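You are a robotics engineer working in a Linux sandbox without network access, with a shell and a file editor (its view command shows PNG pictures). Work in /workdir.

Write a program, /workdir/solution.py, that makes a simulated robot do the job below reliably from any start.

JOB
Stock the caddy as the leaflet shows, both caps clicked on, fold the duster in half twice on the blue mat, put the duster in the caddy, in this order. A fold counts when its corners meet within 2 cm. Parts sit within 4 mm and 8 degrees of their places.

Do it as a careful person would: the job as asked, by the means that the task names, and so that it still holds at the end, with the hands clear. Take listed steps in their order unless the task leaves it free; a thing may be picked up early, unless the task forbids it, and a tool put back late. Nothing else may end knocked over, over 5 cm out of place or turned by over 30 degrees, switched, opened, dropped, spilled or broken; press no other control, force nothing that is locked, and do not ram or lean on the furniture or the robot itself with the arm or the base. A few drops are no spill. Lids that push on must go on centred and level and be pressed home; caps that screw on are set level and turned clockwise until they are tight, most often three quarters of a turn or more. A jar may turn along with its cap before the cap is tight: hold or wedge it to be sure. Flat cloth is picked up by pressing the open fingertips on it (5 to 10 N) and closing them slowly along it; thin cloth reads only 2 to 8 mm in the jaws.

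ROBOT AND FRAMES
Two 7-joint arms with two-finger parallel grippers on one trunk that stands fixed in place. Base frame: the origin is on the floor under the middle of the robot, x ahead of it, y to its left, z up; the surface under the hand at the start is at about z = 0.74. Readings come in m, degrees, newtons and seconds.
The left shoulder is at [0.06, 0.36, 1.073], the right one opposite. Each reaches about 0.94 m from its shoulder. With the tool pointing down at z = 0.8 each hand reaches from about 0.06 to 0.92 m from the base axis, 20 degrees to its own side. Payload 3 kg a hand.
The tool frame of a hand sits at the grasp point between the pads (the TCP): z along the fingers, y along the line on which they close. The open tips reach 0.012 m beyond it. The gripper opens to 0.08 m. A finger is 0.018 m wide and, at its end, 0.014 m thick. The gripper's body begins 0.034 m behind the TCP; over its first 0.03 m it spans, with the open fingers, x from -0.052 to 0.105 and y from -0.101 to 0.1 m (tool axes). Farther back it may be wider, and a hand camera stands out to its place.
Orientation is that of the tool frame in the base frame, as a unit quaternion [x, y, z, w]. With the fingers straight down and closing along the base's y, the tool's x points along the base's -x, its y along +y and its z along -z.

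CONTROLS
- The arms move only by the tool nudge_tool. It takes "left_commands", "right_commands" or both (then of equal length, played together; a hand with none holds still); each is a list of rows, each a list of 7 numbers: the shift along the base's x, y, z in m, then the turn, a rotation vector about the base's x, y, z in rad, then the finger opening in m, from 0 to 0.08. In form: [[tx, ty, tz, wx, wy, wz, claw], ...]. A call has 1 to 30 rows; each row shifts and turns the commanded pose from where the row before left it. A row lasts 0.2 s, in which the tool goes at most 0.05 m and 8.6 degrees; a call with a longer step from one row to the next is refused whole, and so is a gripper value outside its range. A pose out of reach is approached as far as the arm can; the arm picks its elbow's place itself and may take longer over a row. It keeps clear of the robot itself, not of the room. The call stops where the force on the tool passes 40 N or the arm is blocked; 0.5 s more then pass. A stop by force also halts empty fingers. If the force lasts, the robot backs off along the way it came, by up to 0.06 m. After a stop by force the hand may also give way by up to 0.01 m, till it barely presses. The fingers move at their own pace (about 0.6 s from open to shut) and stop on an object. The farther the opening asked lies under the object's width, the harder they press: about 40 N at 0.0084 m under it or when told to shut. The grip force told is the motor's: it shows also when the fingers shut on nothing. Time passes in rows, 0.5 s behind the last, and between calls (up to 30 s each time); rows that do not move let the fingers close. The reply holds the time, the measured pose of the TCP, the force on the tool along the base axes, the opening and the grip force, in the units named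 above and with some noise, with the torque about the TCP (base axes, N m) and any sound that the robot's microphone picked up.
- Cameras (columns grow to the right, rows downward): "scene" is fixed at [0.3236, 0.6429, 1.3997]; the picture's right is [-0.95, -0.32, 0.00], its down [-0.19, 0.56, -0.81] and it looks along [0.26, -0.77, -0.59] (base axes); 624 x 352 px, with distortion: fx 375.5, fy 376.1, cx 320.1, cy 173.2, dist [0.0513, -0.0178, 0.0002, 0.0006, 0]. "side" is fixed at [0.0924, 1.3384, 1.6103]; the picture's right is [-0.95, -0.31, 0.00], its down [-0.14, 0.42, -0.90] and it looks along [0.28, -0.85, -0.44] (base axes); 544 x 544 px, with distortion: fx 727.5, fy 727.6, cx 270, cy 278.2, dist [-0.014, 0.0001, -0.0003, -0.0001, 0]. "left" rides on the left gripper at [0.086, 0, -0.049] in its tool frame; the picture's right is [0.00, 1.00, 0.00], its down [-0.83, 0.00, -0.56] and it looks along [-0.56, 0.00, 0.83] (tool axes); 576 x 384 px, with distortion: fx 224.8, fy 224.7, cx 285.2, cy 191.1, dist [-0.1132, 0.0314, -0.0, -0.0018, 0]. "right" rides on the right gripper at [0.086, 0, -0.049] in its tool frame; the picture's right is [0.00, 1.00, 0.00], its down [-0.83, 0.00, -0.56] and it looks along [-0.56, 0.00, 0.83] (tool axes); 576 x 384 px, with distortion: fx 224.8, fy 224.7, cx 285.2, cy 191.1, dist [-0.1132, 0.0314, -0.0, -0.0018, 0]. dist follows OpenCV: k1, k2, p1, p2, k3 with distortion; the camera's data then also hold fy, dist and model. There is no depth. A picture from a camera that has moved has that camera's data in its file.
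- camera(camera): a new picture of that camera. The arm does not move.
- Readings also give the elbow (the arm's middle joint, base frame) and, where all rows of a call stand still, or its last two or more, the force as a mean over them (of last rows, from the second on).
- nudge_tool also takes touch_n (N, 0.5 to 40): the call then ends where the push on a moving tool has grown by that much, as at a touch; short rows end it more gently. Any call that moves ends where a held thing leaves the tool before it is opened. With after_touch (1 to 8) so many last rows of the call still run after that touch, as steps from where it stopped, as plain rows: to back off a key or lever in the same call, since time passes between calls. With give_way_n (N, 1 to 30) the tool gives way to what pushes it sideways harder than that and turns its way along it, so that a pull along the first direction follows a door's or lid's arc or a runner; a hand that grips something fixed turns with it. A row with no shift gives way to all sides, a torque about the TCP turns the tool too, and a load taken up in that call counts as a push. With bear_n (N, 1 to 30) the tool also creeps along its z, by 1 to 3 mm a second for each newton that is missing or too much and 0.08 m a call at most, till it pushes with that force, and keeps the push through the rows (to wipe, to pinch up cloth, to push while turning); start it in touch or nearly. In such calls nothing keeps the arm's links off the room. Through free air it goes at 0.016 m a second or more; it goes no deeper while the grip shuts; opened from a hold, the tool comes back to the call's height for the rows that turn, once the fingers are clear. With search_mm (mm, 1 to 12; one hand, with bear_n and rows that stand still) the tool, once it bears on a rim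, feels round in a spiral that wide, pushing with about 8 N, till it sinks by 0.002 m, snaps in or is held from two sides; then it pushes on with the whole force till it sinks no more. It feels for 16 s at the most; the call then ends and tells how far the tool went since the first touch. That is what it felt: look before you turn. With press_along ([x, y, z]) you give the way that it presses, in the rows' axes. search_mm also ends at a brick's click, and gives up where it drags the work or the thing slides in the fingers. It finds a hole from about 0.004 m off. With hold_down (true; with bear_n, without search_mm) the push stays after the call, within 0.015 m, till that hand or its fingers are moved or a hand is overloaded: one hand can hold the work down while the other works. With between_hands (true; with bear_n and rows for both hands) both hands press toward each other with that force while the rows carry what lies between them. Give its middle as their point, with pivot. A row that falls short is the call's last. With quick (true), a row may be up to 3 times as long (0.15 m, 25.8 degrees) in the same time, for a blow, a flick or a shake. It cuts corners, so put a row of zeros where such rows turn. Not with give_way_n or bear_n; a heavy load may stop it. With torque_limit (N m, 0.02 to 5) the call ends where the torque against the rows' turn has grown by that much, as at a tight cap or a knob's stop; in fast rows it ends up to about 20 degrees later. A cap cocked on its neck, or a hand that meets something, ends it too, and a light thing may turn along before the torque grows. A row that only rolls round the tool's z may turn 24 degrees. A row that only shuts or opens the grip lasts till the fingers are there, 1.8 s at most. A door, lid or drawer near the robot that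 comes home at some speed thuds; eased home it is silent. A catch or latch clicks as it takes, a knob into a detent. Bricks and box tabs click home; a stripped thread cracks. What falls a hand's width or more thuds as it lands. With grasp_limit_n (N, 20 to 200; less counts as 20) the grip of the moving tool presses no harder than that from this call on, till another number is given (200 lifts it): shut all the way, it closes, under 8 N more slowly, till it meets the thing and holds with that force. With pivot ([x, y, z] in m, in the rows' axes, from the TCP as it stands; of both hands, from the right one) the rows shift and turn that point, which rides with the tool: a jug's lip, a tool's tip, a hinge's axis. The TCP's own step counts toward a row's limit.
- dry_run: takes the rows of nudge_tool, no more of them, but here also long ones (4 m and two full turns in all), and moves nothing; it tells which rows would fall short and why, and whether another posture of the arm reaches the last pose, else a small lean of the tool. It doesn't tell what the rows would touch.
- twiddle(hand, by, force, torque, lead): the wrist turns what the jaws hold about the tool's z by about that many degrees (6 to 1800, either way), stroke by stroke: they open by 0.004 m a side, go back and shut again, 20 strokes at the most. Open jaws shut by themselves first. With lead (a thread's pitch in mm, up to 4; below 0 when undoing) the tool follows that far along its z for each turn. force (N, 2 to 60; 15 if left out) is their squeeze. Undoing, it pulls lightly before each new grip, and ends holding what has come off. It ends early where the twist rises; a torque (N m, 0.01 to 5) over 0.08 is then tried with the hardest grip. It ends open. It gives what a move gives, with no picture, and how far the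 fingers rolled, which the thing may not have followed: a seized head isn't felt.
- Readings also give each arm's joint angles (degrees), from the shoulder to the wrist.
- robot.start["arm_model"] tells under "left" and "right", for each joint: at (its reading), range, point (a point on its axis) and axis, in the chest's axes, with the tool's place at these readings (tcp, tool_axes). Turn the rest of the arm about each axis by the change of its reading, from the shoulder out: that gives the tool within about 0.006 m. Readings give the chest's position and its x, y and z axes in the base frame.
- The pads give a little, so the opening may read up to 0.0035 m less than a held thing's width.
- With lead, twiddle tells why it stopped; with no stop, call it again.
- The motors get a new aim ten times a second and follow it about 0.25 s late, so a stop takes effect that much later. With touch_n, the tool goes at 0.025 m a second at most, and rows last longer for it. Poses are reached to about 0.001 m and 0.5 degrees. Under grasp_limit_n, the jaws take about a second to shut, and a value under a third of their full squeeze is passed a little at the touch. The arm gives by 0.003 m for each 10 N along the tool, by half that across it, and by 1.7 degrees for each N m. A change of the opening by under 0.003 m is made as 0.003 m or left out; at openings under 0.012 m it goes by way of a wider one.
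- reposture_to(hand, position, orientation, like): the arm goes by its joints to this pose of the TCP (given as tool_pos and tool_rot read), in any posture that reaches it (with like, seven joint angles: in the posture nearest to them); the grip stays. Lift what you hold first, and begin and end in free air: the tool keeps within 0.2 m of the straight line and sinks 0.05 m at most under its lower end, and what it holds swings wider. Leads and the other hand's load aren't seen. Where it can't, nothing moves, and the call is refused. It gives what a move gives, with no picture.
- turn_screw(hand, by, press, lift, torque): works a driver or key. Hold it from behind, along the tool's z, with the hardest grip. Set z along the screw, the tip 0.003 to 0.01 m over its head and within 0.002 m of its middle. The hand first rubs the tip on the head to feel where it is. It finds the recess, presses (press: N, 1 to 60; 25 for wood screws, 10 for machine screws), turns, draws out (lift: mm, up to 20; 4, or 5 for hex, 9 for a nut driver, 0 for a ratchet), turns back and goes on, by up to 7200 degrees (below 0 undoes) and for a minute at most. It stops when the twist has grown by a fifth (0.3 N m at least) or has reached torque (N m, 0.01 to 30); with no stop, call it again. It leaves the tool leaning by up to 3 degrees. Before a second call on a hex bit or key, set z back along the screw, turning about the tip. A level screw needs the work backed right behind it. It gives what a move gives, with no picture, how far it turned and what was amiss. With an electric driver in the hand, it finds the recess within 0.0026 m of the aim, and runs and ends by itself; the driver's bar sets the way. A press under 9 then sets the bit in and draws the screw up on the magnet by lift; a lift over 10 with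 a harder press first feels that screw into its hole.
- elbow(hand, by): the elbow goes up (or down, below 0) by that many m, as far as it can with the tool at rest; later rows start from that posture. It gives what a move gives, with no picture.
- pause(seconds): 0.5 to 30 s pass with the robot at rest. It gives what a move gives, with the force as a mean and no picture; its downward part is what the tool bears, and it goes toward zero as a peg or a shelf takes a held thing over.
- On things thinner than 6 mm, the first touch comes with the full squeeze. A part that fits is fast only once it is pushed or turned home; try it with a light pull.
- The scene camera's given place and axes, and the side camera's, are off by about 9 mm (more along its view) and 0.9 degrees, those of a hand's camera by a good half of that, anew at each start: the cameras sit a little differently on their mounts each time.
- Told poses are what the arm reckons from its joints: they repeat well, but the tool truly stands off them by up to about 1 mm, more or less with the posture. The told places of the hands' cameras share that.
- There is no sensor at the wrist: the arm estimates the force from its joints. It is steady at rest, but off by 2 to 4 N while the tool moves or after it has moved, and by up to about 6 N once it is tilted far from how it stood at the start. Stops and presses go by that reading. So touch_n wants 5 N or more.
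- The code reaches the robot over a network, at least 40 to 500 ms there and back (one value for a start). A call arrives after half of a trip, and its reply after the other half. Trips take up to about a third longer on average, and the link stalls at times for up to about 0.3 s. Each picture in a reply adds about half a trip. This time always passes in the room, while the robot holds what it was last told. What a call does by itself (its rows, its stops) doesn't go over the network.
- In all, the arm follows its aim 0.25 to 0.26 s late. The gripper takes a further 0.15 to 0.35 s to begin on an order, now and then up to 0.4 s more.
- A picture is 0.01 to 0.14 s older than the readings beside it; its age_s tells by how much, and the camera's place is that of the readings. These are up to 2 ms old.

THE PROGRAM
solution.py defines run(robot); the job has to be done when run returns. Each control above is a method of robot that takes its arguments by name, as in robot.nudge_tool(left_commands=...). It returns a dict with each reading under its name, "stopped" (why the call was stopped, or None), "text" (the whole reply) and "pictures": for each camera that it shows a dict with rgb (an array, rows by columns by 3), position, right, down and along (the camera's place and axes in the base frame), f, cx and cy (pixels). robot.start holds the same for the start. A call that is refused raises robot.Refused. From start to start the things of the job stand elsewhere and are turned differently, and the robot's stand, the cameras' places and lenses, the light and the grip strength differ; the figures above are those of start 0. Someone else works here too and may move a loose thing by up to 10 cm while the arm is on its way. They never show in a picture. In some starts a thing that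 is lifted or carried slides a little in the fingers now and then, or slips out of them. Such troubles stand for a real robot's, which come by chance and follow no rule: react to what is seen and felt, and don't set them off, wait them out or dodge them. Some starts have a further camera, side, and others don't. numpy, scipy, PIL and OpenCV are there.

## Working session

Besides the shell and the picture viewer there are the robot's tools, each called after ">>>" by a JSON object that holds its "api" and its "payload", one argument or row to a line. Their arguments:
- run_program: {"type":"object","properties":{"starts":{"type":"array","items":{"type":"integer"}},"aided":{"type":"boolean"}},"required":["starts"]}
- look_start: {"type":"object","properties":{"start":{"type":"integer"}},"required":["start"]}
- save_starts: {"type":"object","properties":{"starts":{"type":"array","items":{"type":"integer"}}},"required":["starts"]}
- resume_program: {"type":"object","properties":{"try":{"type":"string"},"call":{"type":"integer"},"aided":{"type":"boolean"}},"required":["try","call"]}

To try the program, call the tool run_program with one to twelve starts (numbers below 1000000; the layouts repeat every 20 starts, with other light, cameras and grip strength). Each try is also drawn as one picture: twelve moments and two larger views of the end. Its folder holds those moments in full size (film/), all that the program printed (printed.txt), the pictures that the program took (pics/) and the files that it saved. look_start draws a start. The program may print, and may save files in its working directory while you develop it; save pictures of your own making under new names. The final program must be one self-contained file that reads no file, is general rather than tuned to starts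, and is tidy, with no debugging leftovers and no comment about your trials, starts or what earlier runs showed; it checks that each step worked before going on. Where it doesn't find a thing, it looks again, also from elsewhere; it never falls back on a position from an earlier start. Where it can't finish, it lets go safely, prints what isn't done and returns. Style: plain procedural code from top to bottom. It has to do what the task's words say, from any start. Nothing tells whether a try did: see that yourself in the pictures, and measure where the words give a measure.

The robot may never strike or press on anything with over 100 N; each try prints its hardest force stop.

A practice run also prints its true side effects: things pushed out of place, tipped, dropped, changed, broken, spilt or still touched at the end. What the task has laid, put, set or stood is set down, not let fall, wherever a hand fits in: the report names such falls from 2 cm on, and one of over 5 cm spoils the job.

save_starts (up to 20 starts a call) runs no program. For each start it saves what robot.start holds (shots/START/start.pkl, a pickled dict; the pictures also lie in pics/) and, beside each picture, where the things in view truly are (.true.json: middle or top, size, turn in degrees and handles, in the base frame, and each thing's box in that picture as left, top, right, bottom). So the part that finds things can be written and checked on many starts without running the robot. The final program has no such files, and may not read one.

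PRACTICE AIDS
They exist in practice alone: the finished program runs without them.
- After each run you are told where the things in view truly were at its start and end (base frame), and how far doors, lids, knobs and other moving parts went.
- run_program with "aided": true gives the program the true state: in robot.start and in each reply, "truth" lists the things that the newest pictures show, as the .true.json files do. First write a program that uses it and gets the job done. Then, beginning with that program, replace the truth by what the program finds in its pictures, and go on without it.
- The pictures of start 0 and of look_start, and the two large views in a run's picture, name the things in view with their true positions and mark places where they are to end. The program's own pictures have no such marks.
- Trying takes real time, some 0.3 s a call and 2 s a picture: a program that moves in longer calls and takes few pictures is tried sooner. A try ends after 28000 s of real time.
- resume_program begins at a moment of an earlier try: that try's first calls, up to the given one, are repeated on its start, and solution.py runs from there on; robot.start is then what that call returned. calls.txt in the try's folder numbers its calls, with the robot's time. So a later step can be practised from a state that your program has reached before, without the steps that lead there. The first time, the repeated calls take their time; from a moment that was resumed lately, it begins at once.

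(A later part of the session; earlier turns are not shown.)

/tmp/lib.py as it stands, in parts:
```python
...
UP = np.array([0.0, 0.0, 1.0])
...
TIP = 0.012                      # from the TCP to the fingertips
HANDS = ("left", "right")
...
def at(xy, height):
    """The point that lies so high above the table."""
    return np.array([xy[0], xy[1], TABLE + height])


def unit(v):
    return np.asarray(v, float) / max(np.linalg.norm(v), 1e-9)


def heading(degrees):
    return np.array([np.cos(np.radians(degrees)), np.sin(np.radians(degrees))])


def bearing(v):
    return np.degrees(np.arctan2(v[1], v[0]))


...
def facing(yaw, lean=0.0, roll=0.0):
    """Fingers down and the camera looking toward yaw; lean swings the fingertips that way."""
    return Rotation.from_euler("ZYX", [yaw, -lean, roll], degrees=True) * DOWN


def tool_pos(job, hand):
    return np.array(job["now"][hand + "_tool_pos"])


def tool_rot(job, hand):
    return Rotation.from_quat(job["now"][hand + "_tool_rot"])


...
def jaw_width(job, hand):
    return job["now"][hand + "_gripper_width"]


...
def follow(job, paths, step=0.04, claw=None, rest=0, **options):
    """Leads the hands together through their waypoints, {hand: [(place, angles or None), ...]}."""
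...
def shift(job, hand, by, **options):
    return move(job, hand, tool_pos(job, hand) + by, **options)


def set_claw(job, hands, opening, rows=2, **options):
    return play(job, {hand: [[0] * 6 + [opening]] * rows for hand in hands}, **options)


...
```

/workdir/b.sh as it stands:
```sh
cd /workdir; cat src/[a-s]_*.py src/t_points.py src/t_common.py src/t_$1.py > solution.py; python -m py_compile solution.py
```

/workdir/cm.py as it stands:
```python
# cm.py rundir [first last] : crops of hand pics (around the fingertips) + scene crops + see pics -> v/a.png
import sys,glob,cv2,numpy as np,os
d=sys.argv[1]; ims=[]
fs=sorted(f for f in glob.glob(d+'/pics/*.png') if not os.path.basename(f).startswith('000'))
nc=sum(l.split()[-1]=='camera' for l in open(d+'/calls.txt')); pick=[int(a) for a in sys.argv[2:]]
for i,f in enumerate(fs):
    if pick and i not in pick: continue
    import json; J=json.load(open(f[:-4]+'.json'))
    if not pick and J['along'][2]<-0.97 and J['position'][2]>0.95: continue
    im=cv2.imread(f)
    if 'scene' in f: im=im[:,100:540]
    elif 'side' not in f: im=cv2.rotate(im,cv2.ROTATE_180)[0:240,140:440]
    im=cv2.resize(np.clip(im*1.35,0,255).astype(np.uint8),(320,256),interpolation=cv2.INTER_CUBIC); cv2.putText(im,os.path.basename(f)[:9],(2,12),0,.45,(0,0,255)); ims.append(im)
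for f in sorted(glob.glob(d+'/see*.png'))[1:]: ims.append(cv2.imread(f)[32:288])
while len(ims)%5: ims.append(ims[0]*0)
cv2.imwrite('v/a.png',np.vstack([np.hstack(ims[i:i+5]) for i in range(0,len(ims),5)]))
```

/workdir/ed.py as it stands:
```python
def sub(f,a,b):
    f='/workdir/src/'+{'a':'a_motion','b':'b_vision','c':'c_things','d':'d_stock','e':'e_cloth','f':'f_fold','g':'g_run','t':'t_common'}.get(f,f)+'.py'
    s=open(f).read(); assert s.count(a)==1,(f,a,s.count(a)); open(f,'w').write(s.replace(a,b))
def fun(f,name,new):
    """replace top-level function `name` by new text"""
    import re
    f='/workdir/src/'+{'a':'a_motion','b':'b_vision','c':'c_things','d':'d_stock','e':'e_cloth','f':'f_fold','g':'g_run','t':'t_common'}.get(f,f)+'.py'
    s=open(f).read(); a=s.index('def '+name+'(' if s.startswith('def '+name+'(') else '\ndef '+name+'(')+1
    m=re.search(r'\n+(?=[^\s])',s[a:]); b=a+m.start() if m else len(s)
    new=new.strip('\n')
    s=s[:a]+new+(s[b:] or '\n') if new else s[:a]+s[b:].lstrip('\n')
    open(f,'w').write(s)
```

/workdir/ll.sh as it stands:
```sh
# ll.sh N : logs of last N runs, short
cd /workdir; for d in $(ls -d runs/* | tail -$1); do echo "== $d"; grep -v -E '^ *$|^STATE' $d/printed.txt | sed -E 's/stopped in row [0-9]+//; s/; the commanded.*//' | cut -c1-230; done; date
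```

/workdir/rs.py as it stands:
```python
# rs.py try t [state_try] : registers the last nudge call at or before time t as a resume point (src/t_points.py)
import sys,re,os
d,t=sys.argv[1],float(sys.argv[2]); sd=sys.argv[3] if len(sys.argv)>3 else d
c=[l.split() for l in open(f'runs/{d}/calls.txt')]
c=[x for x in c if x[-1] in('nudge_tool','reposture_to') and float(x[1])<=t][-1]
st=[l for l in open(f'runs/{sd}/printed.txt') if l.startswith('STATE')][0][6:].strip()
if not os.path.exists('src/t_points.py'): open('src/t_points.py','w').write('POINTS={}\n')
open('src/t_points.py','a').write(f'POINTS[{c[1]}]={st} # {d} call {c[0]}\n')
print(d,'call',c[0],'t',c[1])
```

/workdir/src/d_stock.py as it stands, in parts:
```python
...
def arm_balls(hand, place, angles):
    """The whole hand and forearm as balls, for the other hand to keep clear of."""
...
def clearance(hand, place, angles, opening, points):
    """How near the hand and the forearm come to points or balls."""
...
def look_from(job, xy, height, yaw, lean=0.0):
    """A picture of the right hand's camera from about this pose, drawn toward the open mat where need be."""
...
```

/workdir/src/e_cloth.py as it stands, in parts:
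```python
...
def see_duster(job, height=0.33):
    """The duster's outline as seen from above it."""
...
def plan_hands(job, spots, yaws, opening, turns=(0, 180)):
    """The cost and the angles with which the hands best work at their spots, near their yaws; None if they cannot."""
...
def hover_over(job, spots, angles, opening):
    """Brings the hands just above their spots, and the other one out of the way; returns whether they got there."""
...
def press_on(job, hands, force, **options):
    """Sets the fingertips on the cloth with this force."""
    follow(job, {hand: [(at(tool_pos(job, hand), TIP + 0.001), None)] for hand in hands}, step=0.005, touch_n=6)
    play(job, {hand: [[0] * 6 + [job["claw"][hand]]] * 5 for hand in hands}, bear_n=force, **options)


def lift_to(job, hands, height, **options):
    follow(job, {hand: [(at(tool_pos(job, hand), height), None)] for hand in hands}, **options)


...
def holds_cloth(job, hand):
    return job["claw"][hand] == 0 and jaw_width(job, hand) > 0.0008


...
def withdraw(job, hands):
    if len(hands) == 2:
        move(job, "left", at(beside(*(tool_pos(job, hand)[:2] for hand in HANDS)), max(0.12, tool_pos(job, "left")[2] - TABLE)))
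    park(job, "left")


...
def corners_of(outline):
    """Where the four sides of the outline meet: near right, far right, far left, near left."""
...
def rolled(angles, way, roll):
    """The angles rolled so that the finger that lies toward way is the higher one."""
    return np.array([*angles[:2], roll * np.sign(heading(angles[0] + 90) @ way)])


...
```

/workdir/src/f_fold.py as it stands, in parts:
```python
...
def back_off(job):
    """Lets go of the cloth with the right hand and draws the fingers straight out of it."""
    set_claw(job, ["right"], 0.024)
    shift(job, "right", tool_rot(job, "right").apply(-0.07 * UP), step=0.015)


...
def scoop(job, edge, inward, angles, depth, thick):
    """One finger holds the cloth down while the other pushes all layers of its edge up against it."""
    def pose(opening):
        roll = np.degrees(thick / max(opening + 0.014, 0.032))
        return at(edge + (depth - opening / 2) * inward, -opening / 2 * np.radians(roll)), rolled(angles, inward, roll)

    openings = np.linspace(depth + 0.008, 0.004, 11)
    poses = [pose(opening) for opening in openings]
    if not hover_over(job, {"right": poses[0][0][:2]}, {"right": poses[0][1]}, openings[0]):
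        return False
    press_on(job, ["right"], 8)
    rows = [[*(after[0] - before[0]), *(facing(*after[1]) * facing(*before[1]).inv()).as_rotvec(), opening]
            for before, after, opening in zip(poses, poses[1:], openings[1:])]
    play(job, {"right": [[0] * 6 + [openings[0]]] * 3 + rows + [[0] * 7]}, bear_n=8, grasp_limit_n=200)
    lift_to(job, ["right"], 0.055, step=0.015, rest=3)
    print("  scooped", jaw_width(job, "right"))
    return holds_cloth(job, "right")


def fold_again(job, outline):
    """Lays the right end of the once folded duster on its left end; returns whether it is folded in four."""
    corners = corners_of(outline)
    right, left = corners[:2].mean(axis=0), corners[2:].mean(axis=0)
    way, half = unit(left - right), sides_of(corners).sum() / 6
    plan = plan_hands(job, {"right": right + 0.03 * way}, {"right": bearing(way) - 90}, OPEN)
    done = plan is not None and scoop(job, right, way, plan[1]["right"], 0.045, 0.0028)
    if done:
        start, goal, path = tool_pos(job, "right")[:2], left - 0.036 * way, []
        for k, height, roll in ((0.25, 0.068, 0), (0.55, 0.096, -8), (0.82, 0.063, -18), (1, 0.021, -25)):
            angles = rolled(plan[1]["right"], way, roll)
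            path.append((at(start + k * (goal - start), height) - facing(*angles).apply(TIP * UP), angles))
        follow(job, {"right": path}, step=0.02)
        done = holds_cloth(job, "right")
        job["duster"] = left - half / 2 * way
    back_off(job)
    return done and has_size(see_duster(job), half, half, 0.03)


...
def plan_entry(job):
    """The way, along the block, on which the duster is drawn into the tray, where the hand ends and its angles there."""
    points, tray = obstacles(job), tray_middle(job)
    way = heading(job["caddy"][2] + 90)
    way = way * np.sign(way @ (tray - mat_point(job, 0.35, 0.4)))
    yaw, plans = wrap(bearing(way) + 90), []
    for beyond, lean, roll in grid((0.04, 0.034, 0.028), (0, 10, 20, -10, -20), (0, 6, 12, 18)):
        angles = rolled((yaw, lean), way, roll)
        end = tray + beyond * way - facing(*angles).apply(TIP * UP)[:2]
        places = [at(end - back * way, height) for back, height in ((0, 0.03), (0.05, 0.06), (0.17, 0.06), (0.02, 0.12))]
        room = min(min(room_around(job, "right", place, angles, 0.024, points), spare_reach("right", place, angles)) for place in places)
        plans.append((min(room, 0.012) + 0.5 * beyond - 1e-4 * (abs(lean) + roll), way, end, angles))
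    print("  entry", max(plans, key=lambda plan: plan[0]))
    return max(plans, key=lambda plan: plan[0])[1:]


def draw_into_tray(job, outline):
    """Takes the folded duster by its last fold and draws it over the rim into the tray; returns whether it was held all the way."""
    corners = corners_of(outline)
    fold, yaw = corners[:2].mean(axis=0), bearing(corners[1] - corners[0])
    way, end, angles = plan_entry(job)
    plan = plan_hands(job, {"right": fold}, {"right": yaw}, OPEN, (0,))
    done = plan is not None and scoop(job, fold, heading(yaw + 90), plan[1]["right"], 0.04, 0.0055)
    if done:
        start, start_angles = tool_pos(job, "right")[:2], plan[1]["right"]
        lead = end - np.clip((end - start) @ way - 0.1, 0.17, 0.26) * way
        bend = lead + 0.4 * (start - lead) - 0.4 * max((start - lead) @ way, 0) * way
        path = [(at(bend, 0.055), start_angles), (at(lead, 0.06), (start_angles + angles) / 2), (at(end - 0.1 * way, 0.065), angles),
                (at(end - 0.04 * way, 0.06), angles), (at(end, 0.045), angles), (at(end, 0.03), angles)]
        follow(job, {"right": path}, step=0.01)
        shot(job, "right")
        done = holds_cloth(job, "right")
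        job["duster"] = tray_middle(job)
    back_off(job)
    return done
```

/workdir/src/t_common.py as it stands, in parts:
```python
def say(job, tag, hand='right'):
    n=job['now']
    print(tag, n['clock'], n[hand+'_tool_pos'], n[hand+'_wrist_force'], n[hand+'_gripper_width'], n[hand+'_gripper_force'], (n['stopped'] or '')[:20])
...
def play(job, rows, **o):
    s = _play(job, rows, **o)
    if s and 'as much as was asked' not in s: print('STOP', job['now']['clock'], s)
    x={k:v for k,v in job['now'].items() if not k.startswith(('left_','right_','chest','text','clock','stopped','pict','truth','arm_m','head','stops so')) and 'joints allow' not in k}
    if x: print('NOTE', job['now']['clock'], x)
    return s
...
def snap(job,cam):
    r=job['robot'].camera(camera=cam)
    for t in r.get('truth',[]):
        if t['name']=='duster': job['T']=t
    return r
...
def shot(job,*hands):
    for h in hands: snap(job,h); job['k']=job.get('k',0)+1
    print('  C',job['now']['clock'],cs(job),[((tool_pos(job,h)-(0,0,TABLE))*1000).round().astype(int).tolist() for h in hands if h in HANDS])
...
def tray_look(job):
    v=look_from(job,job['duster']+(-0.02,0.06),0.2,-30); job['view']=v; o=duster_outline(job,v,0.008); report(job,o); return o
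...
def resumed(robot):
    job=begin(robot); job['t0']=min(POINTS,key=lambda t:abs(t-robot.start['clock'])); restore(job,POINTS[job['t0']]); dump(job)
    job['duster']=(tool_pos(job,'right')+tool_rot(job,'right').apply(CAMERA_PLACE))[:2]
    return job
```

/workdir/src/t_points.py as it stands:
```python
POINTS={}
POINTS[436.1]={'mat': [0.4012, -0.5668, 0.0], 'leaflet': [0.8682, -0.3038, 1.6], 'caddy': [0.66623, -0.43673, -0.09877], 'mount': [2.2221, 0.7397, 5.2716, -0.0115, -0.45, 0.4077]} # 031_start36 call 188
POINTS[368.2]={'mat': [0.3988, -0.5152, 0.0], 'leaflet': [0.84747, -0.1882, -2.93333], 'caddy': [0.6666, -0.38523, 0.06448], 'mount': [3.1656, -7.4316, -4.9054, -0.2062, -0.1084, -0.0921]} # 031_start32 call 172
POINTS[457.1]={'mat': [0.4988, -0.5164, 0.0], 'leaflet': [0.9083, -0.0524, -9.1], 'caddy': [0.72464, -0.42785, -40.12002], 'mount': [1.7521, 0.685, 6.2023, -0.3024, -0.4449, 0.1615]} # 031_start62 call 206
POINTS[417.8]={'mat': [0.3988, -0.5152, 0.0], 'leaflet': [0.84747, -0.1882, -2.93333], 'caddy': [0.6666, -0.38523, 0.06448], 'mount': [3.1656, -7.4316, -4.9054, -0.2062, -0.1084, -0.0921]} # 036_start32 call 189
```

View /workdir/v/a.png

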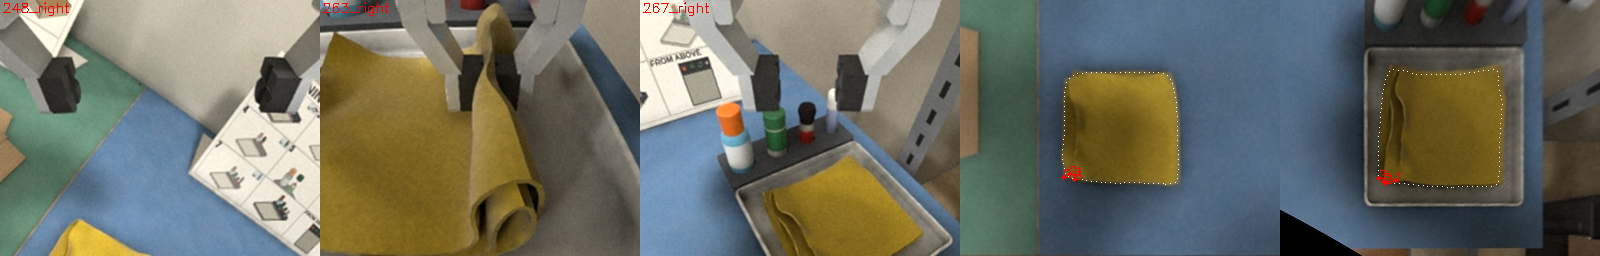

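```bash
cd /workdir && python rs.py 044_start32 462.4 && cat > src/t_x.py <<'E'

def rel(job):
    snap(job,'right'); C=np.array(job['T']['own_corners'])*1000; print('   rel',(C[:,1]-C[2,1]).round(),(C[:,0]-C[2,0]).round(),'trail',round(C[2,1]-1000*tool_pos(job,'right')[1]),jaw_width(job,'right'))
_scoop=scoop
def scoop(job,e,i,a,d,t):
    r=_scoop(job,e,i,a,job['D'],t); rel(job); return r
def run(robot):
    job = resumed(robot)
    for job['D'] in (0.03,0.024):
        c=corners_of(see_duster(job)); fold, yaw = c[:2].mean(axis=0), bearing(c[1] - c[0]); rel(job)
        scoop(job,fold,heading(yaw+90),np.array([yaw,0,0]),0,0.0055)
        shift(job,'right',(0,-0.07,0),step=0.01); rel(job)
        shift(job,'right',(0,-0.01,-0.03),step=0.01); rel(job)
        back_off(job); job['duster']=job['duster']+(0,-0.07)
    job['D']=0.03
    print(draw_into_tray(job,see_duster(job)))
    tray_look(job); rel(job)
    print(' '*2500)
E
sh b.sh x
```

```text
044_start32 call 207 t 462.4
```

>>> {"api": "resume_program", "payload": {
  "try": "044_start32",
  "call": 207,
  "aided": true
}}

```text
start 32: the program ran to its end; ended at 572 s after 54 calls; force stops 0; side effects: none; picture: runs/045_start32/film.png
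truly, at the start (base frame, m): screen spray middle [0.782, -0.19, 0.788], turned 114.0 degrees; swab tube middle [0.744, -0.261, 0.775], turned 0.0 degrees; dusting brush middle [0.618, -0.209, 0.777], turned -145.0 degrees; key cleaner middle [0.692, -0.209, 0.78], turned -97.0 degrees; spray cap middle [0.57, -0.254, 0.753], turned 174.0 degrees; tube cap middle [0.556, -0.19, 0.748], turned 156.0 degrees; duster middle [0.58, -0.037, 0.766], its own corners [[0.546, -0.063, 0.741], [0.614, -0.098, 0.741], [0.587, -0.128, 0.741], [0.601, 0.038, 0.741]], 16% lying open; blue mat top [0.747, -0.158, 0.74], turned -90.0 degrees; caddy top [0.542, -0.386, 0.744], turned -90.0 degrees; caddy middle [0.574, -0.386, 0.752], turned -90.0 degrees; postal box lid flap middle [0.602, 0.3, 0.741], turned to 0.0 degrees (shut 90.0, open 0.0); keyboard middle [0.29, -0.708, 1.044], turned 180.0 degrees; postal box left lid wing middle [0.714, 0.394, 0.741], turned to 0.0 degrees (shut 90.0, open 0.0); postal box lid middle [0.602, 0.397, 0.741], turned to 0.0 degrees (shut 90.0, open 0.0)
truly, at the end (base frame, m): screen spray middle [0.667, -0.32, 0.792], turned 112.0 degrees; swab tube middle [0.667, -0.37, 0.779], turned 61.0 degrees; dusting brush middle [0.666, -0.415, 0.781], turned -15.0 degrees; key cleaner middle [0.666, -0.457, 0.784], turned -67.0 degrees; spray cap middle [0.667, -0.32, 0.831], turned -177.0 degrees; tube cap middle [0.667, -0.37, 0.815], turned -17.0 degrees; duster middle [0.545, -0.386, 0.75], its own corners [[0.488, -0.317, 0.751], [0.489, -0.331, 0.754], [0.49, -0.308, 0.75], [0.483, -0.319, 0.75]], 26% lying open; blue mat top [0.747, -0.158, 0.74], turned -90.0 degrees; caddy top [0.542, -0.386, 0.744], turned -90.0 degrees; caddy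 middle [0.574, -0.386, 0.752], turned -90.0 degrees; postal box right lid wing middle [0.49, 0.394, 0.741], turned to 0.0 degrees (shut 90.0, open 0.0); postal box right back ear middle [0.48, 0.5, 0.741], turned to 0.0 degrees (shut 90.0, open 0.0); postal box lid middle [0.602, 0.397, 0.741], turned to 0.0 degrees (shut 90.0, open 0.0); postal box back wall middle [0.602, 0.499, 0.741], turned to -0.0 degrees (shut 90.0, open 0.0); postal box right side middle [0.48, 0.607, 0.741], turned to 0.0 degrees (shut 90.0, open 0.0); postal box lid flap middle [0.602, 0.3, 0.741], turned to 0.0 degrees (shut 90.0, open 0.0)
truly, parts that move: postal box lid flap turns from 90 (shut) to 0 (open) degrees: 0 at the start, 0 to 0 on the way, 0 at the end; postal box left lid wing turns from 90 (shut) to 0 (open) degrees: 0 at the start, 0 to 0 on the way, 0 at the end; postal box lid turns from 90 (shut) to 0 (open) degrees: 0 at the start, 0 to 0 on the way, 0 at the end; postal box right lid wing turns from 90 (shut) to 0 (open) degrees: 0 at the start, 0 to 0 on the way, 0 at the end; postal box right back ear turns from 90 (shut) to 0 (open) degrees: 0 at the start, 0 to 0 on the way, 0 at the end; postal box back wall turns from 90 (shut) to 0 (open) degrees: -0 at the start, -0 to -0 on the way, -0 at the end; postal box right side turns from 90 (shut) to 0 (open) degrees: 0 at the start, 0 to 0 on the way, 0 at the end; postal box left back ear turns from 90 (shut) to 0 (open) degrees: 0 at the start, 0 to 0 on the way, 0 at the end
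```

```bash
cd /workdir && sh ll.sh 1; python cm.py runs/045*
```

```text
== runs/045_start32
SEE 1 463.8 0.25 0.768 (497 172 1) (499 157 8) (500 164 3) (494 158 5) Q [[488 27] [628 32] [627 169] [493 173]] [140. 137. 134. 145.] [15, 8, 7, 14, 5, 8]
   rel [ 8. -7.  0. -6.] [-3. -1.  0. -6.] trail 48 0.0797
  scooped 0.0037
   rel [  0. -17.   0.  -8.] [-3. -2.  0. -7.] trail 102 0.0037
   rel [ -1. -18.   0.  -8.] [-3. -2.  0. -7.] trail 104 0.0037
   rel [ -2. -19.   0.  -8.] [-3. -1.  0. -7.] trail 115 0.0037
SEE 2 499.4 0.25 0.767 (497 90 6) (499 73 10) (500 92 3) (493 84 5) Q [[491 -51] [627 -41] [630 87] [491 92]] [137. 128. 138. 143.] [17, 3, 19, 7, 12, 10]
   rel [ -2. -19.   0.  -8.] [-3. -1.  0. -7.] trail 43 0.0797
  scooped 0.0046
   rel [ -5. -21.   0.  -8.] [-3. -2.  0. -7.] trail 107 0.0046
   rel [ -6. -22.   0.  -9.] [-2. -1.  0. -6.] trail 108 0.0046
   rel [ -5. -22.   0.  -8.] [-3. -2.  0. -7.] trail 117 0.0046
SEE 3 537.6 0.25 0.767 (497 9 6) (498 -8 10) (500 14 4) (493 5 6) Q [[490 -131] [627 -121] [630 10] [493 12]] [138. 131. 137. 144.] [17, 5, 22, 5, 13, 11]
  entry (np.float64(0.032), array([ 0.00112539, -0.99999937]), array([ 0.54264509, -0.42536952]), array([ 0.06448,  0.     , -0.     ]))
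  scooped 0.004
   rel [ -5. -20.   0.  -8.] [-3. -1.  0. -7.] trail 106 0.004
  C 565.6 (488 -317 11) (489 -331 14) (490 -308 10) (483 -319 11) [[542, -425, 30]]
True
SEE 4 571.0 0.26 0.771 (488 -317 11) (489 -331 14) (490 -308 10) (483 -319 10) Q [[474 -459] [621 -468] [619 -318] [486 -305]] [148. 150. 135. 155.] [14, 9, 23, 5, 13, 13]
   rel [ -9. -23.   0. -11.] [-2. -1.  0. -7.] trail 18 0.024
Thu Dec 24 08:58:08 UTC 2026
```

```bash
cd /workdir
cat > src/t_x.py <<'E'

V=1
def rel(job):
    snap(job,'right'); C=np.array(job['T']['own_corners'])*1000; print('   rel',(C[:,1]-C[2,1]).round(),(C[:,0]-C[2,0]).round(),'y',C[2,1],'trail',round(C[2,1]-1000*tool_pos(job,'right')[1]),jaw_width(job,'right'))
_scoop=scoop
def scoop(job,e,i,a,d,t):
    r=_scoop(job,e,i,a,job['D'],t); rel(job); return r
def run(robot):
    job = resumed(robot)
    c=corners_of(see_duster(job)); fold, yaw = c[:2].mean(axis=0), bearing(c[1] - c[0]); rel(job)
    job['D']=0.03
    if V==1:
        hover_over(job,{'right':fold+0.008*heading(yaw+90)},{'right':np.array([yaw+90,0,0])},0.012)
        press_on(job,['right'],12); say(job,'pressed'); lift_to(job,['right'],0.06); rel(job); see_duster(job)
    if V==2: job['D']=0.018
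    print(draw_into_tray(job,job['outline']))
    tray_look(job); rel(job)
    print(' '*2500)
E
sh b.sh x
```

```text
(no output)
```

>>> {"api": "resume_program", "payload": {
  "try": "044_start32",
  "call": 207,
  "aided": true
}}

```text
start 32: the program ran to its end; ended at 521 s after 27 calls; force stops 0; side effects: none; picture: runs/046_start32/film.png
truly, at the start (base frame, m): screen spray middle [0.782, -0.19, 0.788], turned 114.0 degrees; swab tube middle [0.744, -0.261, 0.775], turned 0.0 degrees; dusting brush middle [0.618, -0.209, 0.777], turned -145.0 degrees; key cleaner middle [0.692, -0.209, 0.78], turned -97.0 degrees; spray cap middle [0.57, -0.254, 0.753], turned 174.0 degrees; tube cap middle [0.556, -0.19, 0.748], turned 156.0 degrees; duster middle [0.58, -0.037, 0.766], its own corners [[0.546, -0.063, 0.741], [0.614, -0.098, 0.741], [0.587, -0.128, 0.741], [0.601, 0.038, 0.741]], 16% lying open; blue mat top [0.747, -0.158, 0.74], turned -90.0 degrees; caddy top [0.542, -0.386, 0.744], turned -90.0 degrees; caddy middle [0.574, -0.386, 0.752], turned -90.0 degrees; postal box lid flap middle [0.602, 0.3, 0.741], turned to 0.0 degrees (shut 90.0, open 0.0); keyboard middle [0.29, -0.708, 1.044], turned 180.0 degrees; postal box left lid wing middle [0.714, 0.394, 0.741], turned to 0.0 degrees (shut 90.0, open 0.0); postal box lid middle [0.602, 0.397, 0.741], turned to 0.0 degrees (shut 90.0, open 0.0)
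truly, at the end (base frame, m): screen spray middle [0.667, -0.32, 0.792], turned 112.0 degrees; swab tube middle [0.667, -0.37, 0.779], turned 61.0 degrees; dusting brush middle [0.666, -0.415, 0.781], turned -15.0 degrees; key cleaner middle [0.666, -0.457, 0.784], turned -67.0 degrees; spray cap middle [0.667, -0.32, 0.831], turned -177.0 degrees; tube cap middle [0.667, -0.37, 0.815], turned -17.0 degrees; duster middle [0.536, -0.388, 0.75], its own corners [[0.473, -0.321, 0.748], [0.474, -0.337, 0.751], [0.481, -0.314, 0.748], [0.473, -0.327, 0.747]], 26% lying open; blue mat top [0.747, -0.158, 0.74], turned -90.0 degrees; caddy top [0.542, -0.386, 0.744], turned -90.0 degrees; caddy middle [0.574, -0.386, 0.752], turned -90.0 degrees; postal box right lid wing middle [0.49, 0.394, 0.741], turned to 0.0 degrees (shut 90.0, open 0.0); postal box right back ear middle [0.48, 0.5, 0.741], turned to 0.0 degrees (shut 90.0, open 0.0); postal box lid middle [0.602, 0.397, 0.741], turned to 0.0 degrees (shut 90.0, open 0.0); postal box back wall middle [0.602, 0.499, 0.741], turned to -0.0 degrees (shut 90.0, open 0.0); postal box right side middle [0.48, 0.607, 0.741], turned to 0.0 degrees (shut 90.0, open 0.0); postal box lid flap middle [0.602, 0.3, 0.741], turned to 0.0 degrees (shut 90.0, open 0.0)
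truly, parts that move: postal box lid flap turns from 90 (shut) to 0 (open) degrees: 0 at the start, 0 to 0 on the way, 0 at the end; postal box left lid wing turns from 90 (shut) to 0 (open) degrees: 0 at the start, 0 to 0 on the way, 0 at the end; postal box lid turns from 90 (shut) to 0 (open) degrees: 0 at the start, 0 to 0 on the way, 0 at the end; postal box right lid wing turns from 90 (shut) to 0 (open) degrees: 0 at the start, 0 to 0 on the way, 0 at the end; postal box right back ear turns from 90 (shut) to 0 (open) degrees: 0 at the start, 0 to 0 on the way, 0 at the end; postal box back wall turns from 90 (shut) to 0 (open) degrees: -0 at the start, -0 to -0 on the way, -0 at the end; postal box right side turns from 90 (shut) to 0 (open) degrees: 0 at the start, 0 to 0 on the way, 0 at the end
```

```bash
cd /workdir && sed -i 's/^V=1/V=2/' src/t_x.py && sed -i 's/np.linspace(depth + 0.008, 0.004, 11)/np.linspace(depth + 0.012, 0.004, 11)/' src/f_fold.py && sh b.sh x
```

```text
(no output)
```

>>> {"api": "resume_program", "payload": {
  "try": "044_start32",
  "call": 207,
  "aided": true
}}

```text
start 32: the program ran to its end; ended at 506 s after 20 calls; force stops 0; side effects: none; picture: runs/047_start32/film.png
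truly, at the start (base frame, m): screen spray middle [0.782, -0.19, 0.788], turned 114.0 degrees; swab tube middle [0.744, -0.261, 0.775], turned 0.0 degrees; dusting brush middle [0.618, -0.209, 0.777], turned -145.0 degrees; key cleaner middle [0.692, -0.209, 0.78], turned -97.0 degrees; spray cap middle [0.57, -0.254, 0.753], turned 174.0 degrees; tube cap middle [0.556, -0.19, 0.748], turned 156.0 degrees; duster middle [0.58, -0.037, 0.766], its own corners [[0.546, -0.063, 0.741], [0.614, -0.098, 0.741], [0.587, -0.128, 0.741], [0.601, 0.038, 0.741]], 16% lying open; blue mat top [0.747, -0.158, 0.74], turned -90.0 degrees; caddy top [0.542, -0.386, 0.744], turned -90.0 degrees; caddy middle [0.574, -0.386, 0.752], turned -90.0 degrees; postal box lid flap middle [0.602, 0.3, 0.741], turned to 0.0 degrees (shut 90.0, open 0.0); keyboard middle [0.29, -0.708, 1.044], turned 180.0 degrees; postal box left lid wing middle [0.714, 0.394, 0.741], turned to 0.0 degrees (shut 90.0, open 0.0); postal box lid middle [0.602, 0.397, 0.741], turned to 0.0 degrees (shut 90.0, open 0.0)
truly, at the end (base frame, m): screen spray middle [0.667, -0.32, 0.792], turned 112.0 degrees; swab tube middle [0.667, -0.37, 0.779], turned 61.0 degrees; dusting brush middle [0.666, -0.415, 0.781], turned -15.0 degrees; key cleaner middle [0.666, -0.457, 0.784], turned -67.0 degrees; spray cap middle [0.667, -0.32, 0.831], turned -177.0 degrees; tube cap middle [0.667, -0.37, 0.815], turned -17.0 degrees; duster middle [0.542, -0.375, 0.749], its own corners [[0.482, -0.305, 0.752], [0.484, -0.319, 0.754], [0.486, -0.301, 0.749], [0.478, -0.309, 0.751]], 26% lying open; blue mat top [0.747, -0.158, 0.74], turned -90.0 degrees; caddy top [0.542, -0.386, 0.744], turned -90.0 degrees; caddy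 middle [0.574, -0.386, 0.752], turned -90.0 degrees; postal box right lid wing middle [0.49, 0.394, 0.741], turned to 0.0 degrees (shut 90.0, open 0.0); postal box right back ear middle [0.48, 0.5, 0.741], turned to 0.0 degrees (shut 90.0, open 0.0); postal box lid middle [0.602, 0.397, 0.741], turned to 0.0 degrees (shut 90.0, open 0.0); postal box back wall middle [0.602, 0.499, 0.741], turned to -0.0 degrees (shut 90.0, open 0.0); postal box right side middle [0.48, 0.607, 0.741], turned to 0.0 degrees (shut 90.0, open 0.0); postal box lid flap middle [0.602, 0.3, 0.741], turned to 0.0 degrees (shut 90.0, open 0.0)
truly, parts that move: postal box lid flap turns from 90 (shut) to 0 (open) degrees: 0 at the start, 0 to 0 on the way, 0 at the end; postal box left lid wing turns from 90 (shut) to 0 (open) degrees: 0 at the start, 0 to 0 on the way, 0 at the end; postal box lid turns from 90 (shut) to 0 (open) degrees: 0 at the start, 0 to 0 on the way, 0 at the end; postal box right lid wing turns from 90 (shut) to 0 (open) degrees: 0 at the start, 0 to 0 on the way, 0 at the end; postal box right back ear turns from 90 (shut) to 0 (open) degrees: 0 at the start, 0 to 0 on the way, 0 at the end; postal box back wall turns from 90 (shut) to 0 (open) degrees: -0 at the start, -0 to -0 on the way, -0 at the end; postal box right side turns from 90 (shut) to 0 (open) degrees: 0 at the start, 0 to 0 on the way, 0 at the end
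```

```bash
cd /workdir && sh ll.sh 2 | grep -v -E 'entry|True'
```

```text
== runs/046_start32
SEE 1 463.8 0.25 0.768 (497 172 1) (499 157 8) (500 164 3) (494 158 5) Q [[488 27] [628 32] [627 169] [493 173]] [140. 137. 134. 146.] [15, 8, 7, 14, 5, 8]
   rel [ 8. -7.  0. -6.] [-3. -1.  0. -6.] y 164.0 trail 48 0.0797
pressed 474.5 [0.5577, 0.0388, 0.7553] [-3.8, -0.2, 11.4] 0.0115 0.2 
   rel [ 7. -7.  0. -7.] [-3. -2.  0. -6.] y 165.0 trail 127 0.0115
SEE 2 480.4 0.26 0.767 (497 172 1) (498 158 7) (500 165 2) (494 158 4) Q [[490 27] [628 27] [628 170] [491 173]] [138. 142. 137. 146.] [14, 7, 7, 14, 4, 9]
  scooped 0.0038
   rel [  3. -17.   0. -11.] [ -5.  -6.   0. -10.] y 163.0 trail 107 0.0038
  C 515.5 (473 -321 9) (474 -338 12) (481 -315 8) (473 -327 7) [[543, -427, 32]]
SEE 3 521.0 0.26 0.771 (473 -321 8) (474 -337 11) (481 -314 8) (473 -327 7) Q [[470 -465] [604 -458] [614 -321] [466 -313]] [134. 138. 148. 153.] [16, 10, 24, 6, 10, 15]
   rel [ -7. -23.   0. -13.] [-8. -7.  0. -8.] y -314.0 trail 11 0.0238
== runs/047_start32
SEE 1 463.8 0.25 0.768 (497 172 1) (499 157 8) (500 164 3) (494 158 5) Q [[488 27] [628 32] [627 169] [493 173]] [140. 137. 134. 146.] [15, 8, 7, 14, 5, 8]
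   rel [ 8. -7.  0. -6.] [-3. -1.  0. -6.] y 164.0 trail 48 0.0797
  scooped 0.0051
   rel [  0. -16.   0.  -8.] [-4. -2.  0. -7.] y 163.0 trail 117 0.0051
  C 499.2 (482 -305 12) (484 -320 14) (486 -301 9) (478 -309 11) [[543, -426, 31]]
SEE 2 506.0 0.26 0.769 (482 -305 12) (484 -319 14) (486 -301 9) (478 -309 11) Q [[473 -448] [614 -452] [618 -306] [479 -299]] [141. 146. 139. 150.] [14, 5, 18, 5, 11, 11]
   rel [ -4. -18.   0.  -8.] [-4. -2.  0. -8.] y -301.0 trail 24 0.0242
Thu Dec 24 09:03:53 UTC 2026
```

```bash
cd /workdir && cat > fs.py <<'E'
# fs.py run-prefixes : fold statistics from SEE lines
import sys,glob,re,numpy as np
for pre in sys.argv[1:]:
  for d in sorted(glob.glob('runs/'+pre+'*')):
    idx=None; last=None
    for l in open(d+'/printed.txt'):
        if not l.startswith('SEE'): continue
        C=np.array([list(map(int,m.split())) for m in re.findall(r'\(([-\d ]+)\)',l)]); 
        if len(C)<4: continue
        op=float(l.split()[3]); sides=re.search(r'\]\] (\[[^\]]*\])',l).group(1); t=l.split()[2]
        if op>0.9:
            m=C.mean(0); f=lambda a,b:int(np.argmax((C-m)[:,0]*a+(C-m)[:,1]*b))
            idx=dict(Br=f(-1,-1),Bl=f(-1,1),Ar=f(1,-1),Al=f(1,1))
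        elif idx and 0.45<op<0.56:
            r=C[idx['Br']]-C[idx['Ar']]; q=C[idx['Bl']]-C[idx['Al']]
            if max(abs(r).max(),abs(q).max())<45: print(d[5:],t,'F1 B-A right',r[:2],'left',q[:2],sides)
        elif idx and 0.22<op<0.3:
            R=C-C[idx['Al']]
            if np.abs(R).max()<60: print(d[5:],t,'   F2 botin',R[idx['Bl']][:2],'topin',R[idx['Br']][:2],'topout',R[idx['Ar']],sides,'max',int(max(np.linalg.norm(a-b) for a in C[:,:2] for b in C[:,:2])))
E
python fs.py 030 031 035 036
```

```text
030_start65 633.6 F1 B-A right [-8 -4] left [-4 -9] [133. 275. 137. 280.]
030_start65 677.4    F2 botin [-2 -8] topin [8 0] topout [ 12 -17  23] [140. 135. 131. 140.] max 20
030_start65 732.9    F2 botin [-6 -5] topin [2 4] topout [  0 -10  15] [138. 136. 137. 141.] max 14
031_start21 915.3 F1 B-A right [-9 -2] left [-7  0] [138. 273. 135. 277.]
031_start21 953.2    F2 botin [-9 -2] topin [-5 -1] topout [  4 -22  16] [138. 133. 134. 145.] max 23
031_start21 1020.7    F2 botin [-8 -3] topin [-4 -1] topout [ -6 -20   8] [139. 134. 138. 145.] max 20
031_start21 1023.2    F2 botin [-8 -3] topin [-4 -1] topout [ -6 -20   8] [139. 134. 138. 145.] max 20
031_start21 1257.4 F1 B-A right [-4 13] left [-4  2] [137. 272. 138. 278.]
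031_start21 1365.5    F2 botin [-2  1] topin [-2  1] topout [ 0  2 18] [136. 143. 142. 133.] max 2
031_start21 1407.6    F2 botin [-2  1] topin [3 1] topout [ -3 -13  13] [132. 138. 139. 135.] max 15
031_start32 409.4 F1 B-A right [-3 -3] left [-22 -13] [135. 278. 139. 280.]
031_start32 446.4    F2 botin [-22 -13] topin [-16  -4] topout [-10 -25   3] [136. 136. 142. 145.] max 26
031_start32 503.8    F2 botin [-28 -14] topin [-19  -4] topout [-22 -24   1] [135. 135. 149. 144.] max 32
031_start32 505.5    F2 botin [-28 -14] topin [-19  -4] topout [-22 -24   1] [135. 135. 149. 144.] max 32
031_start32 800.5 F1 B-A right [13  3] left [-7  0] [132. 274. 140. 274.]
031_start32 832.7    F2 botin [-8 -3] topin [ 4 -8] topout [ -2 -28  23] [140. 135. 134. 136.] max 28
031_start32 882.5    F2 botin [-6 -2] topin [-3  1] topout [ -7 -10  11] [137. 137. 140. 139.] max 12
031_start32 922.8    F2 botin [-4  1] topin [0 1] topout [-26 -20   8] [132. 135. 160. 146.] max 33
031_start36 484.8 F1 B-A right [-29   6] left [-11  10] [132. 273. 137. 279.]
031_start36 519.0    F2 botin [-9 10] topin [-6 -4] topout [ 18 -15  30] [138. 144. 137. 143.] max 36
031_start36 572.3    F2 botin [-5 10] topin [-3  2] topout [ 17 -11  20] [139. 142. 137. 144.] max 30
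031_start36 574.3    F2 botin [-5 10] topin [-3  2] topout [ 17 -11  20] [138. 142. 138. 145.] max 30
031_start36 965.6 F1 B-A right [2 0] left [-7 -4] [136. 276. 135. 275.]
031_start36 1102.7    F2 botin [-4 -1] topin [-5  1] topout [-17 -28   0] [126. 135. 158. 149.] max 32
031_start37 728.5 F1 B-A right [-5  2] left [-6 -3] [133. 272. 141. 278.]
031_start37 763.0    F2 botin [-7 -5] topin [-5 -7] topout [  6 -31  31] [141. 136. 135. 144.] max 31
031_start37 825.9    F2 botin [-6 -3] topin [-4 -3] topout [ -4 -20  20] [138. 136. 140. 142.] max 20
031_start37 828.0    F2 botin [-6 -3] topin [-4 -3] topout [ -4 -20  20] [138. 136. 139. 142.] max 20
031_start37 879.0    F2 botin [-5 -2] topin [-2 -3] topout [  3 -21  18] [133. 134. 140. 143.] max 21
031_start37 1321.9 F1 B-A right [-1  6] left [-18   5] [132. 271. 138. 282.]
031_start37 1358.0    F2 botin [-23   5] topin [-19   1] topout [-15  -8  21] [137. 138. 139. 136.] max 23
031_start37 1421.9    F2 botin [-20  16] topin [-16  14] topout [-15   9  11] [138. 136. 141. 139.] max 25
031_start37 1467.5    F2 botin [-17  18] topin [-13  17] topout [-20   6   9] [138. 139. 143. 140.] max 24
031_start62 457.1 F1 B-A right [-9 -3] left [-7 -4] [136. 275. 137. 282.]
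031_start62 494.0    F2 botin [-7 -5] topin [-4 -5] topout [  7 -34  27] [138. 139. 137. 145.] max 34
031_start62 544.6    F2 botin [-7 -5] topin [-3 -3] topout [ -6 -23   7] [139. 137. 139. 144.] max 23
031_start62 546.3    F2 botin [-7 -5] topin [-3 -3] topout [ -6 -23   7] [138. 137. 139. 144.] max 23
031_start62 1484.9 F1 B-A right [-19 -16] left [-9 -5] [137. 276. 140. 279.]
031_start62 1566.3    F2 botin [-9 -7] topin [-5  8] topout [  8 -14   5] [140. 137. 138. 145.] max 25
031_start62 1603.6    F2 botin [-6  0] topin [19 12] topout [  1 -19   6] [131. 122. 146. 144.] max 35
035_start36 484.2 F1 B-A right [-7  7] left [-7  5] [132. 271. 138. 278.]
035_start36 527.3    F2 botin [-8  3] topin [ -6 -11] topout [ 13 -20  17] [140. 145. 135. 145.] max 31
035_start36 567.3    F2 botin [-8  1] topin [ -7 -11] topout [  2 -20  13] [139. 148. 138. 144.] max 23
035_start36 593.2    F2 botin [-8  1] topin [ -8 -11] topout [  1 -19  13] [139. 147. 137. 145.] max 21
036_start32 417.8 F1 B-A right [-3 -2] left [-2 -4] [137. 277. 136. 278.]
036_start32 457.6    F2 botin [-5 -7] topin [-5 -9] topout [  0 -24   8] [140. 137. 134. 147.] max 24
036_start32 495.7    F2 botin [-6 -6] topin [-5 -5] topout [ -7 -21   6] [138. 137. 139. 143.] max 22
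036_start32 511.7    F2 botin [-7 -5] topin [-5 -5] topout [ -8 -20   6] [137. 136. 139. 144.] max 21
```

```bash
cd /workdir
python - <<'E'
from ed import *
fun('f','scoop','''
def scoop(job, edges, inward, angles, depth, thick):
    """One finger of each hand holds the cloth down while the other pushes all layers of its edge up against it."""
    def pose(hand, opening):
        roll = np.degrees(thick / max(opening + 0.014, 0.032))
        return at(edges[hand] + (depth - opening / 2) * inward, -opening / 2 * np.radians(roll)), rolled(angles[hand], inward, roll)

    def row(hand, before, after):
        (start, start_angles), (end, end_angles) = pose(hand, before), pose(hand, after)
        return [*(end - start), *(facing(*end_angles) * facing(*start_angles).inv()).as_rotvec(), after]

    openings = np.linspace(depth + 0.012, 0.004, 11)[[0, 0, 0, *range(11)]]
    poses = {hand: pose(hand, openings[0]) for hand in edges}
    if not hover_over(job, {hand: poses[hand][0][:2] for hand in edges}, {hand: poses[hand][1] for hand in edges}, openings[0]):
        return False
    press_on(job, edges, 8)
    play(job, {hand: [row(hand, *pair) for pair in zip(openings, openings[1:])] + [[0] * 7] for hand in edges}, bear_n=8, grasp_limit_n=200)
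    lift_to(job, edges, 0.055, step=0.015, rest=3)
    print("  scooped", [jaw_width(job, hand) for hand in edges])
    return all(holds_cloth(job, hand) for hand in edges)
''')
sub('f','scoop(job, right, way, plan[1]["right"], 0.045','scoop(job, {"right": right}, way, plan[1], 0.045')
sub('f','scoop(job, fold, heading(yaw + 90), plan[1]["right"], 0.04, 0.0055)','scoop(job, {"right": fold}, heading(yaw + 90), plan[1], 0.018, 0.0055)')
sub('f','(0.04, 0.034, 0.028)','(0.052, 0.046, 0.04)')
E
cat >> src/t_common.py <<'E'
def rel(job):
    snap(job,'right'); C=np.array(job['T']['own_corners'])*1000; print('   rel',(C[:,1]-C[2,1]).round(),(C[:,0]-C[2,0]).round(),C[:,2]-740,'trail',round(C[2,1]-1000*tool_pos(job,'right')[1]),jaw_width(job,'right'))
E
cat > src/t_x.py <<'E'

D=0.03
def run(robot):
    job = resumed(robot)
    c=corners_of(see_duster(job)); way=unit(c[2:].mean(0)-c[:2].mean(0)); yaw=bearing(way)-90; f=heading(yaw)
    edges={'right':c[0]+0.02*f,'left':c[1]-0.018*f}; goals={'right':c[3]+0.02*f,'left':c[2]-0.018*f}
    plan=plan_hands(job,edges,{'right':yaw,'left':yaw+180},0.05,(0,)); print(plan)
    A=plan[1]
    scoop(job,edges,way,A,D,0.0028); shot(job,'right')
    paths={h:[] for h in HANDS}
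    for h in HANDS:
        start,goal=edges[h]+D*way,goals[h]-(D-0.007)*way
        for k, height, roll in ((0.25, 0.072, 0), (0.55, 0.108, -8), (0.82, 0.068, -16), (1, 0.021, -22)):
            a=rolled(A[h],way,roll); paths[h].append((at(start+k*(goal-start),height)-facing(*a).apply(TIP*UP)+facing(*A[h]).apply(TIP*UP)*(1,1,0),a))
    print([round(clearance('right',*paths['right'][i],0.03,arm_balls('left',*paths['left'][i])),3) for i in range(4)])
    follow(job,paths,step=0.02); shot(job,'right')
    set_claw(job,HANDS,0.024); shot(job,'right')
    follow(job,{h:[(tool_pos(job,h)+tool_rot(job,h).apply(-0.07*UP),None)] for h in HANDS},step=0.015)
    withdraw(job,HANDS); job['duster']=c[2:].mean(0)-0.07*way
    c=corners_of(see_duster(job))
    for yaw,lean in ((-45,0),(-90,0),(0,0)):
        look_from(job,c[3]+0.03*heading(yaw),0.07,yaw,lean)
    draw_into_tray(job,job['outline'])
    tray_look(job); rel(job)
    print(' '*2500)
E
sh b.sh x
```

```text
(no output)
```

>>> {"api": "resume_program", "payload": {
  "try": "036_start32",
  "call": 189,
  "aided": true
}}

```text
start 32: the program crashed; ended at 419 s after 2 calls; force stops 0; side effects: none; picture: runs/048_start32/film.png
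truly, at the start (base frame, m): screen spray middle [0.782, -0.19, 0.788], turned 114.0 degrees; swab tube middle [0.744, -0.261, 0.775], turned 0.0 degrees; dusting brush middle [0.618, -0.209, 0.777], turned -145.0 degrees; key cleaner middle [0.692, -0.209, 0.78], turned -97.0 degrees; spray cap middle [0.57, -0.254, 0.753], turned 174.0 degrees; tube cap middle [0.556, -0.19, 0.748], turned 156.0 degrees; duster middle [0.58, -0.037, 0.766], its own corners [[0.546, -0.063, 0.741], [0.614, -0.098, 0.741], [0.587, -0.128, 0.741], [0.601, 0.038, 0.741]], 16% lying open; blue mat top [0.747, -0.158, 0.74], turned -90.0 degrees; caddy top [0.542, -0.386, 0.744], turned -90.0 degrees; caddy middle [0.574, -0.386, 0.752], turned -90.0 degrees; postal box lid flap middle [0.602, 0.3, 0.741], turned to 0.0 degrees (shut 90.0, open 0.0); keyboard middle [0.29, -0.708, 1.044], turned 180.0 degrees; postal box left lid wing middle [0.714, 0.394, 0.741], turned to 0.0 degrees (shut 90.0, open 0.0); postal box lid middle [0.602, 0.397, 0.741], turned to 0.0 degrees (shut 90.0, open 0.0)
truly, at the end (base frame, m): screen spray middle [0.667, -0.32, 0.792], turned 112.0 degrees; swab tube middle [0.667, -0.37, 0.779], turned 61.0 degrees; dusting brush middle [0.666, -0.415, 0.781], turned -15.0 degrees; key cleaner middle [0.666, -0.457, 0.784], turned -67.0 degrees; spray cap middle [0.667, -0.32, 0.831], turned -177.0 degrees; tube cap middle [0.667, -0.37, 0.815], turned -17.0 degrees; duster middle [0.556, 0.023, 0.743], its own corners [[0.493, -0.111, 0.756], [0.496, -0.109, 0.752], [0.5, 0.163, 0.747], [0.498, 0.159, 0.755]], 50% lying open; blue mat top [0.747, -0.158, 0.74], turned -90.0 degrees; caddy top [0.542, -0.386, 0.744], turned -90.0 degrees; postal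 box right lid wing middle [0.49, 0.394, 0.741], turned to 0.0 degrees (shut 90.0, open 0.0); postal box right back ear middle [0.48, 0.5, 0.741], turned to 0.0 degrees (shut 90.0, open 0.0); postal box lid middle [0.602, 0.397, 0.741], turned to 0.0 degrees (shut 90.0, open 0.0); postal box back wall middle [0.602, 0.499, 0.741], turned to -0.0 degrees (shut 90.0, open 0.0); postal box right side middle [0.48, 0.607, 0.741], turned to 0.0 degrees (shut 90.0, open 0.0); postal box lid flap middle [0.602, 0.3, 0.741], turned to 0.0 degrees (shut 90.0, open 0.0); postal box middle [0.602, 0.607, 0.741], turned 180.0 degrees
truly, parts that move: postal box lid flap turns from 90 (shut) to 0 (open) degrees: 0 at the start, 0 to 0 on the way, 0 at the end; postal box left lid wing turns from 90 (shut) to 0 (open) degrees: 0 at the start, 0 to 0 on the way, 0 at the end; postal box lid turns from 90 (shut) to 0 (open) degrees: 0 at the start, 0 to 0 on the way, 0 at the end; postal box right lid wing turns from 90 (shut) to 0 (open) degrees: 0 at the start, 0 to 0 on the way, 0 at the end; postal box right back ear turns from 90 (shut) to 0 (open) degrees: 0 at the start, 0 to 0 on the way, 0 at the end; postal box back wall turns from 90 (shut) to 0 (open) degrees: -0 at the start, -0 to -0 on the way, -0 at the end; postal box right side turns from 90 (shut) to 0 (open) degrees: 0 at the start, 0 to 0 on the way, 0 at the end; postal box left back ear turns from 90 (shut) to 0 (open) degrees: 0 at the start, 0 to 0 on the way, 0 at the end
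STATE {'mat': [0.3988, -0.5152, 0.0], 'leaflet': [0.84747, -0.1882, -2.93333], 'caddy': [0.6666, -0.38523, 0.06448], 'mount': [3.1656, -7.4316, -4.9054, -0.2062, -0.1084, -0.0921]}
SEE 1 419.2 0.5 0.756 (493 -111 16) (496 -109 12) (500 163 7) (498 159 15) Q [[490 -115] [626 -118] [626 160] [490 162]] [136. 278. 136. 278.] [3, 4]
None
Traceback (most recent call last):
  File "solution.py", line 1562, in run
    A=plan[1]
      ~~~~^^^
TypeError: 'NoneType' object is not subscriptable
```

```bash
cd /workdir && sh ll.sh 1 | grep -v -E 'entry|True'; python cm.py runs/048*
```

```text
== runs/048_start32
SEE 1 419.2 0.5 0.756 (493 -111 16) (496 -109 12) (500 163 7) (498 159 15) Q [[490 -115] [626 -118] [626 160] [490 162]] [136. 278. 136. 278.] [3, 4]
None
Traceback (most recent call last):
  File "solution.py", line 1562, in run
    A=plan[1]
      ~~~~^^^
TypeError: 'NoneType' object is not subscriptable
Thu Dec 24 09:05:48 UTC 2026Traceback (most recent call last):
  File "/workdir/cm.py", line 16, in <module>
    cv2.imwrite('v/a.png',np.vstack([np.hstack(ims[i:i+5]) for i in range(0,len(ims),5)]))
                          ~~~~~~~~~^^^^^^^^^^^^^^^^^^^^^^^^^^^^^^^^^^^^^^^^^^^^^^^^^^^^^^
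    return _nx.concatenate(arrs, 0, dtype=dtype, casting=casting)
           ~~~~~~~~~~~~~~~^^^^^^^^^^^^^^^^^^^^^^^^^^^^^^^^^^^^^^^
ValueError: need at least one array to concatenate
```

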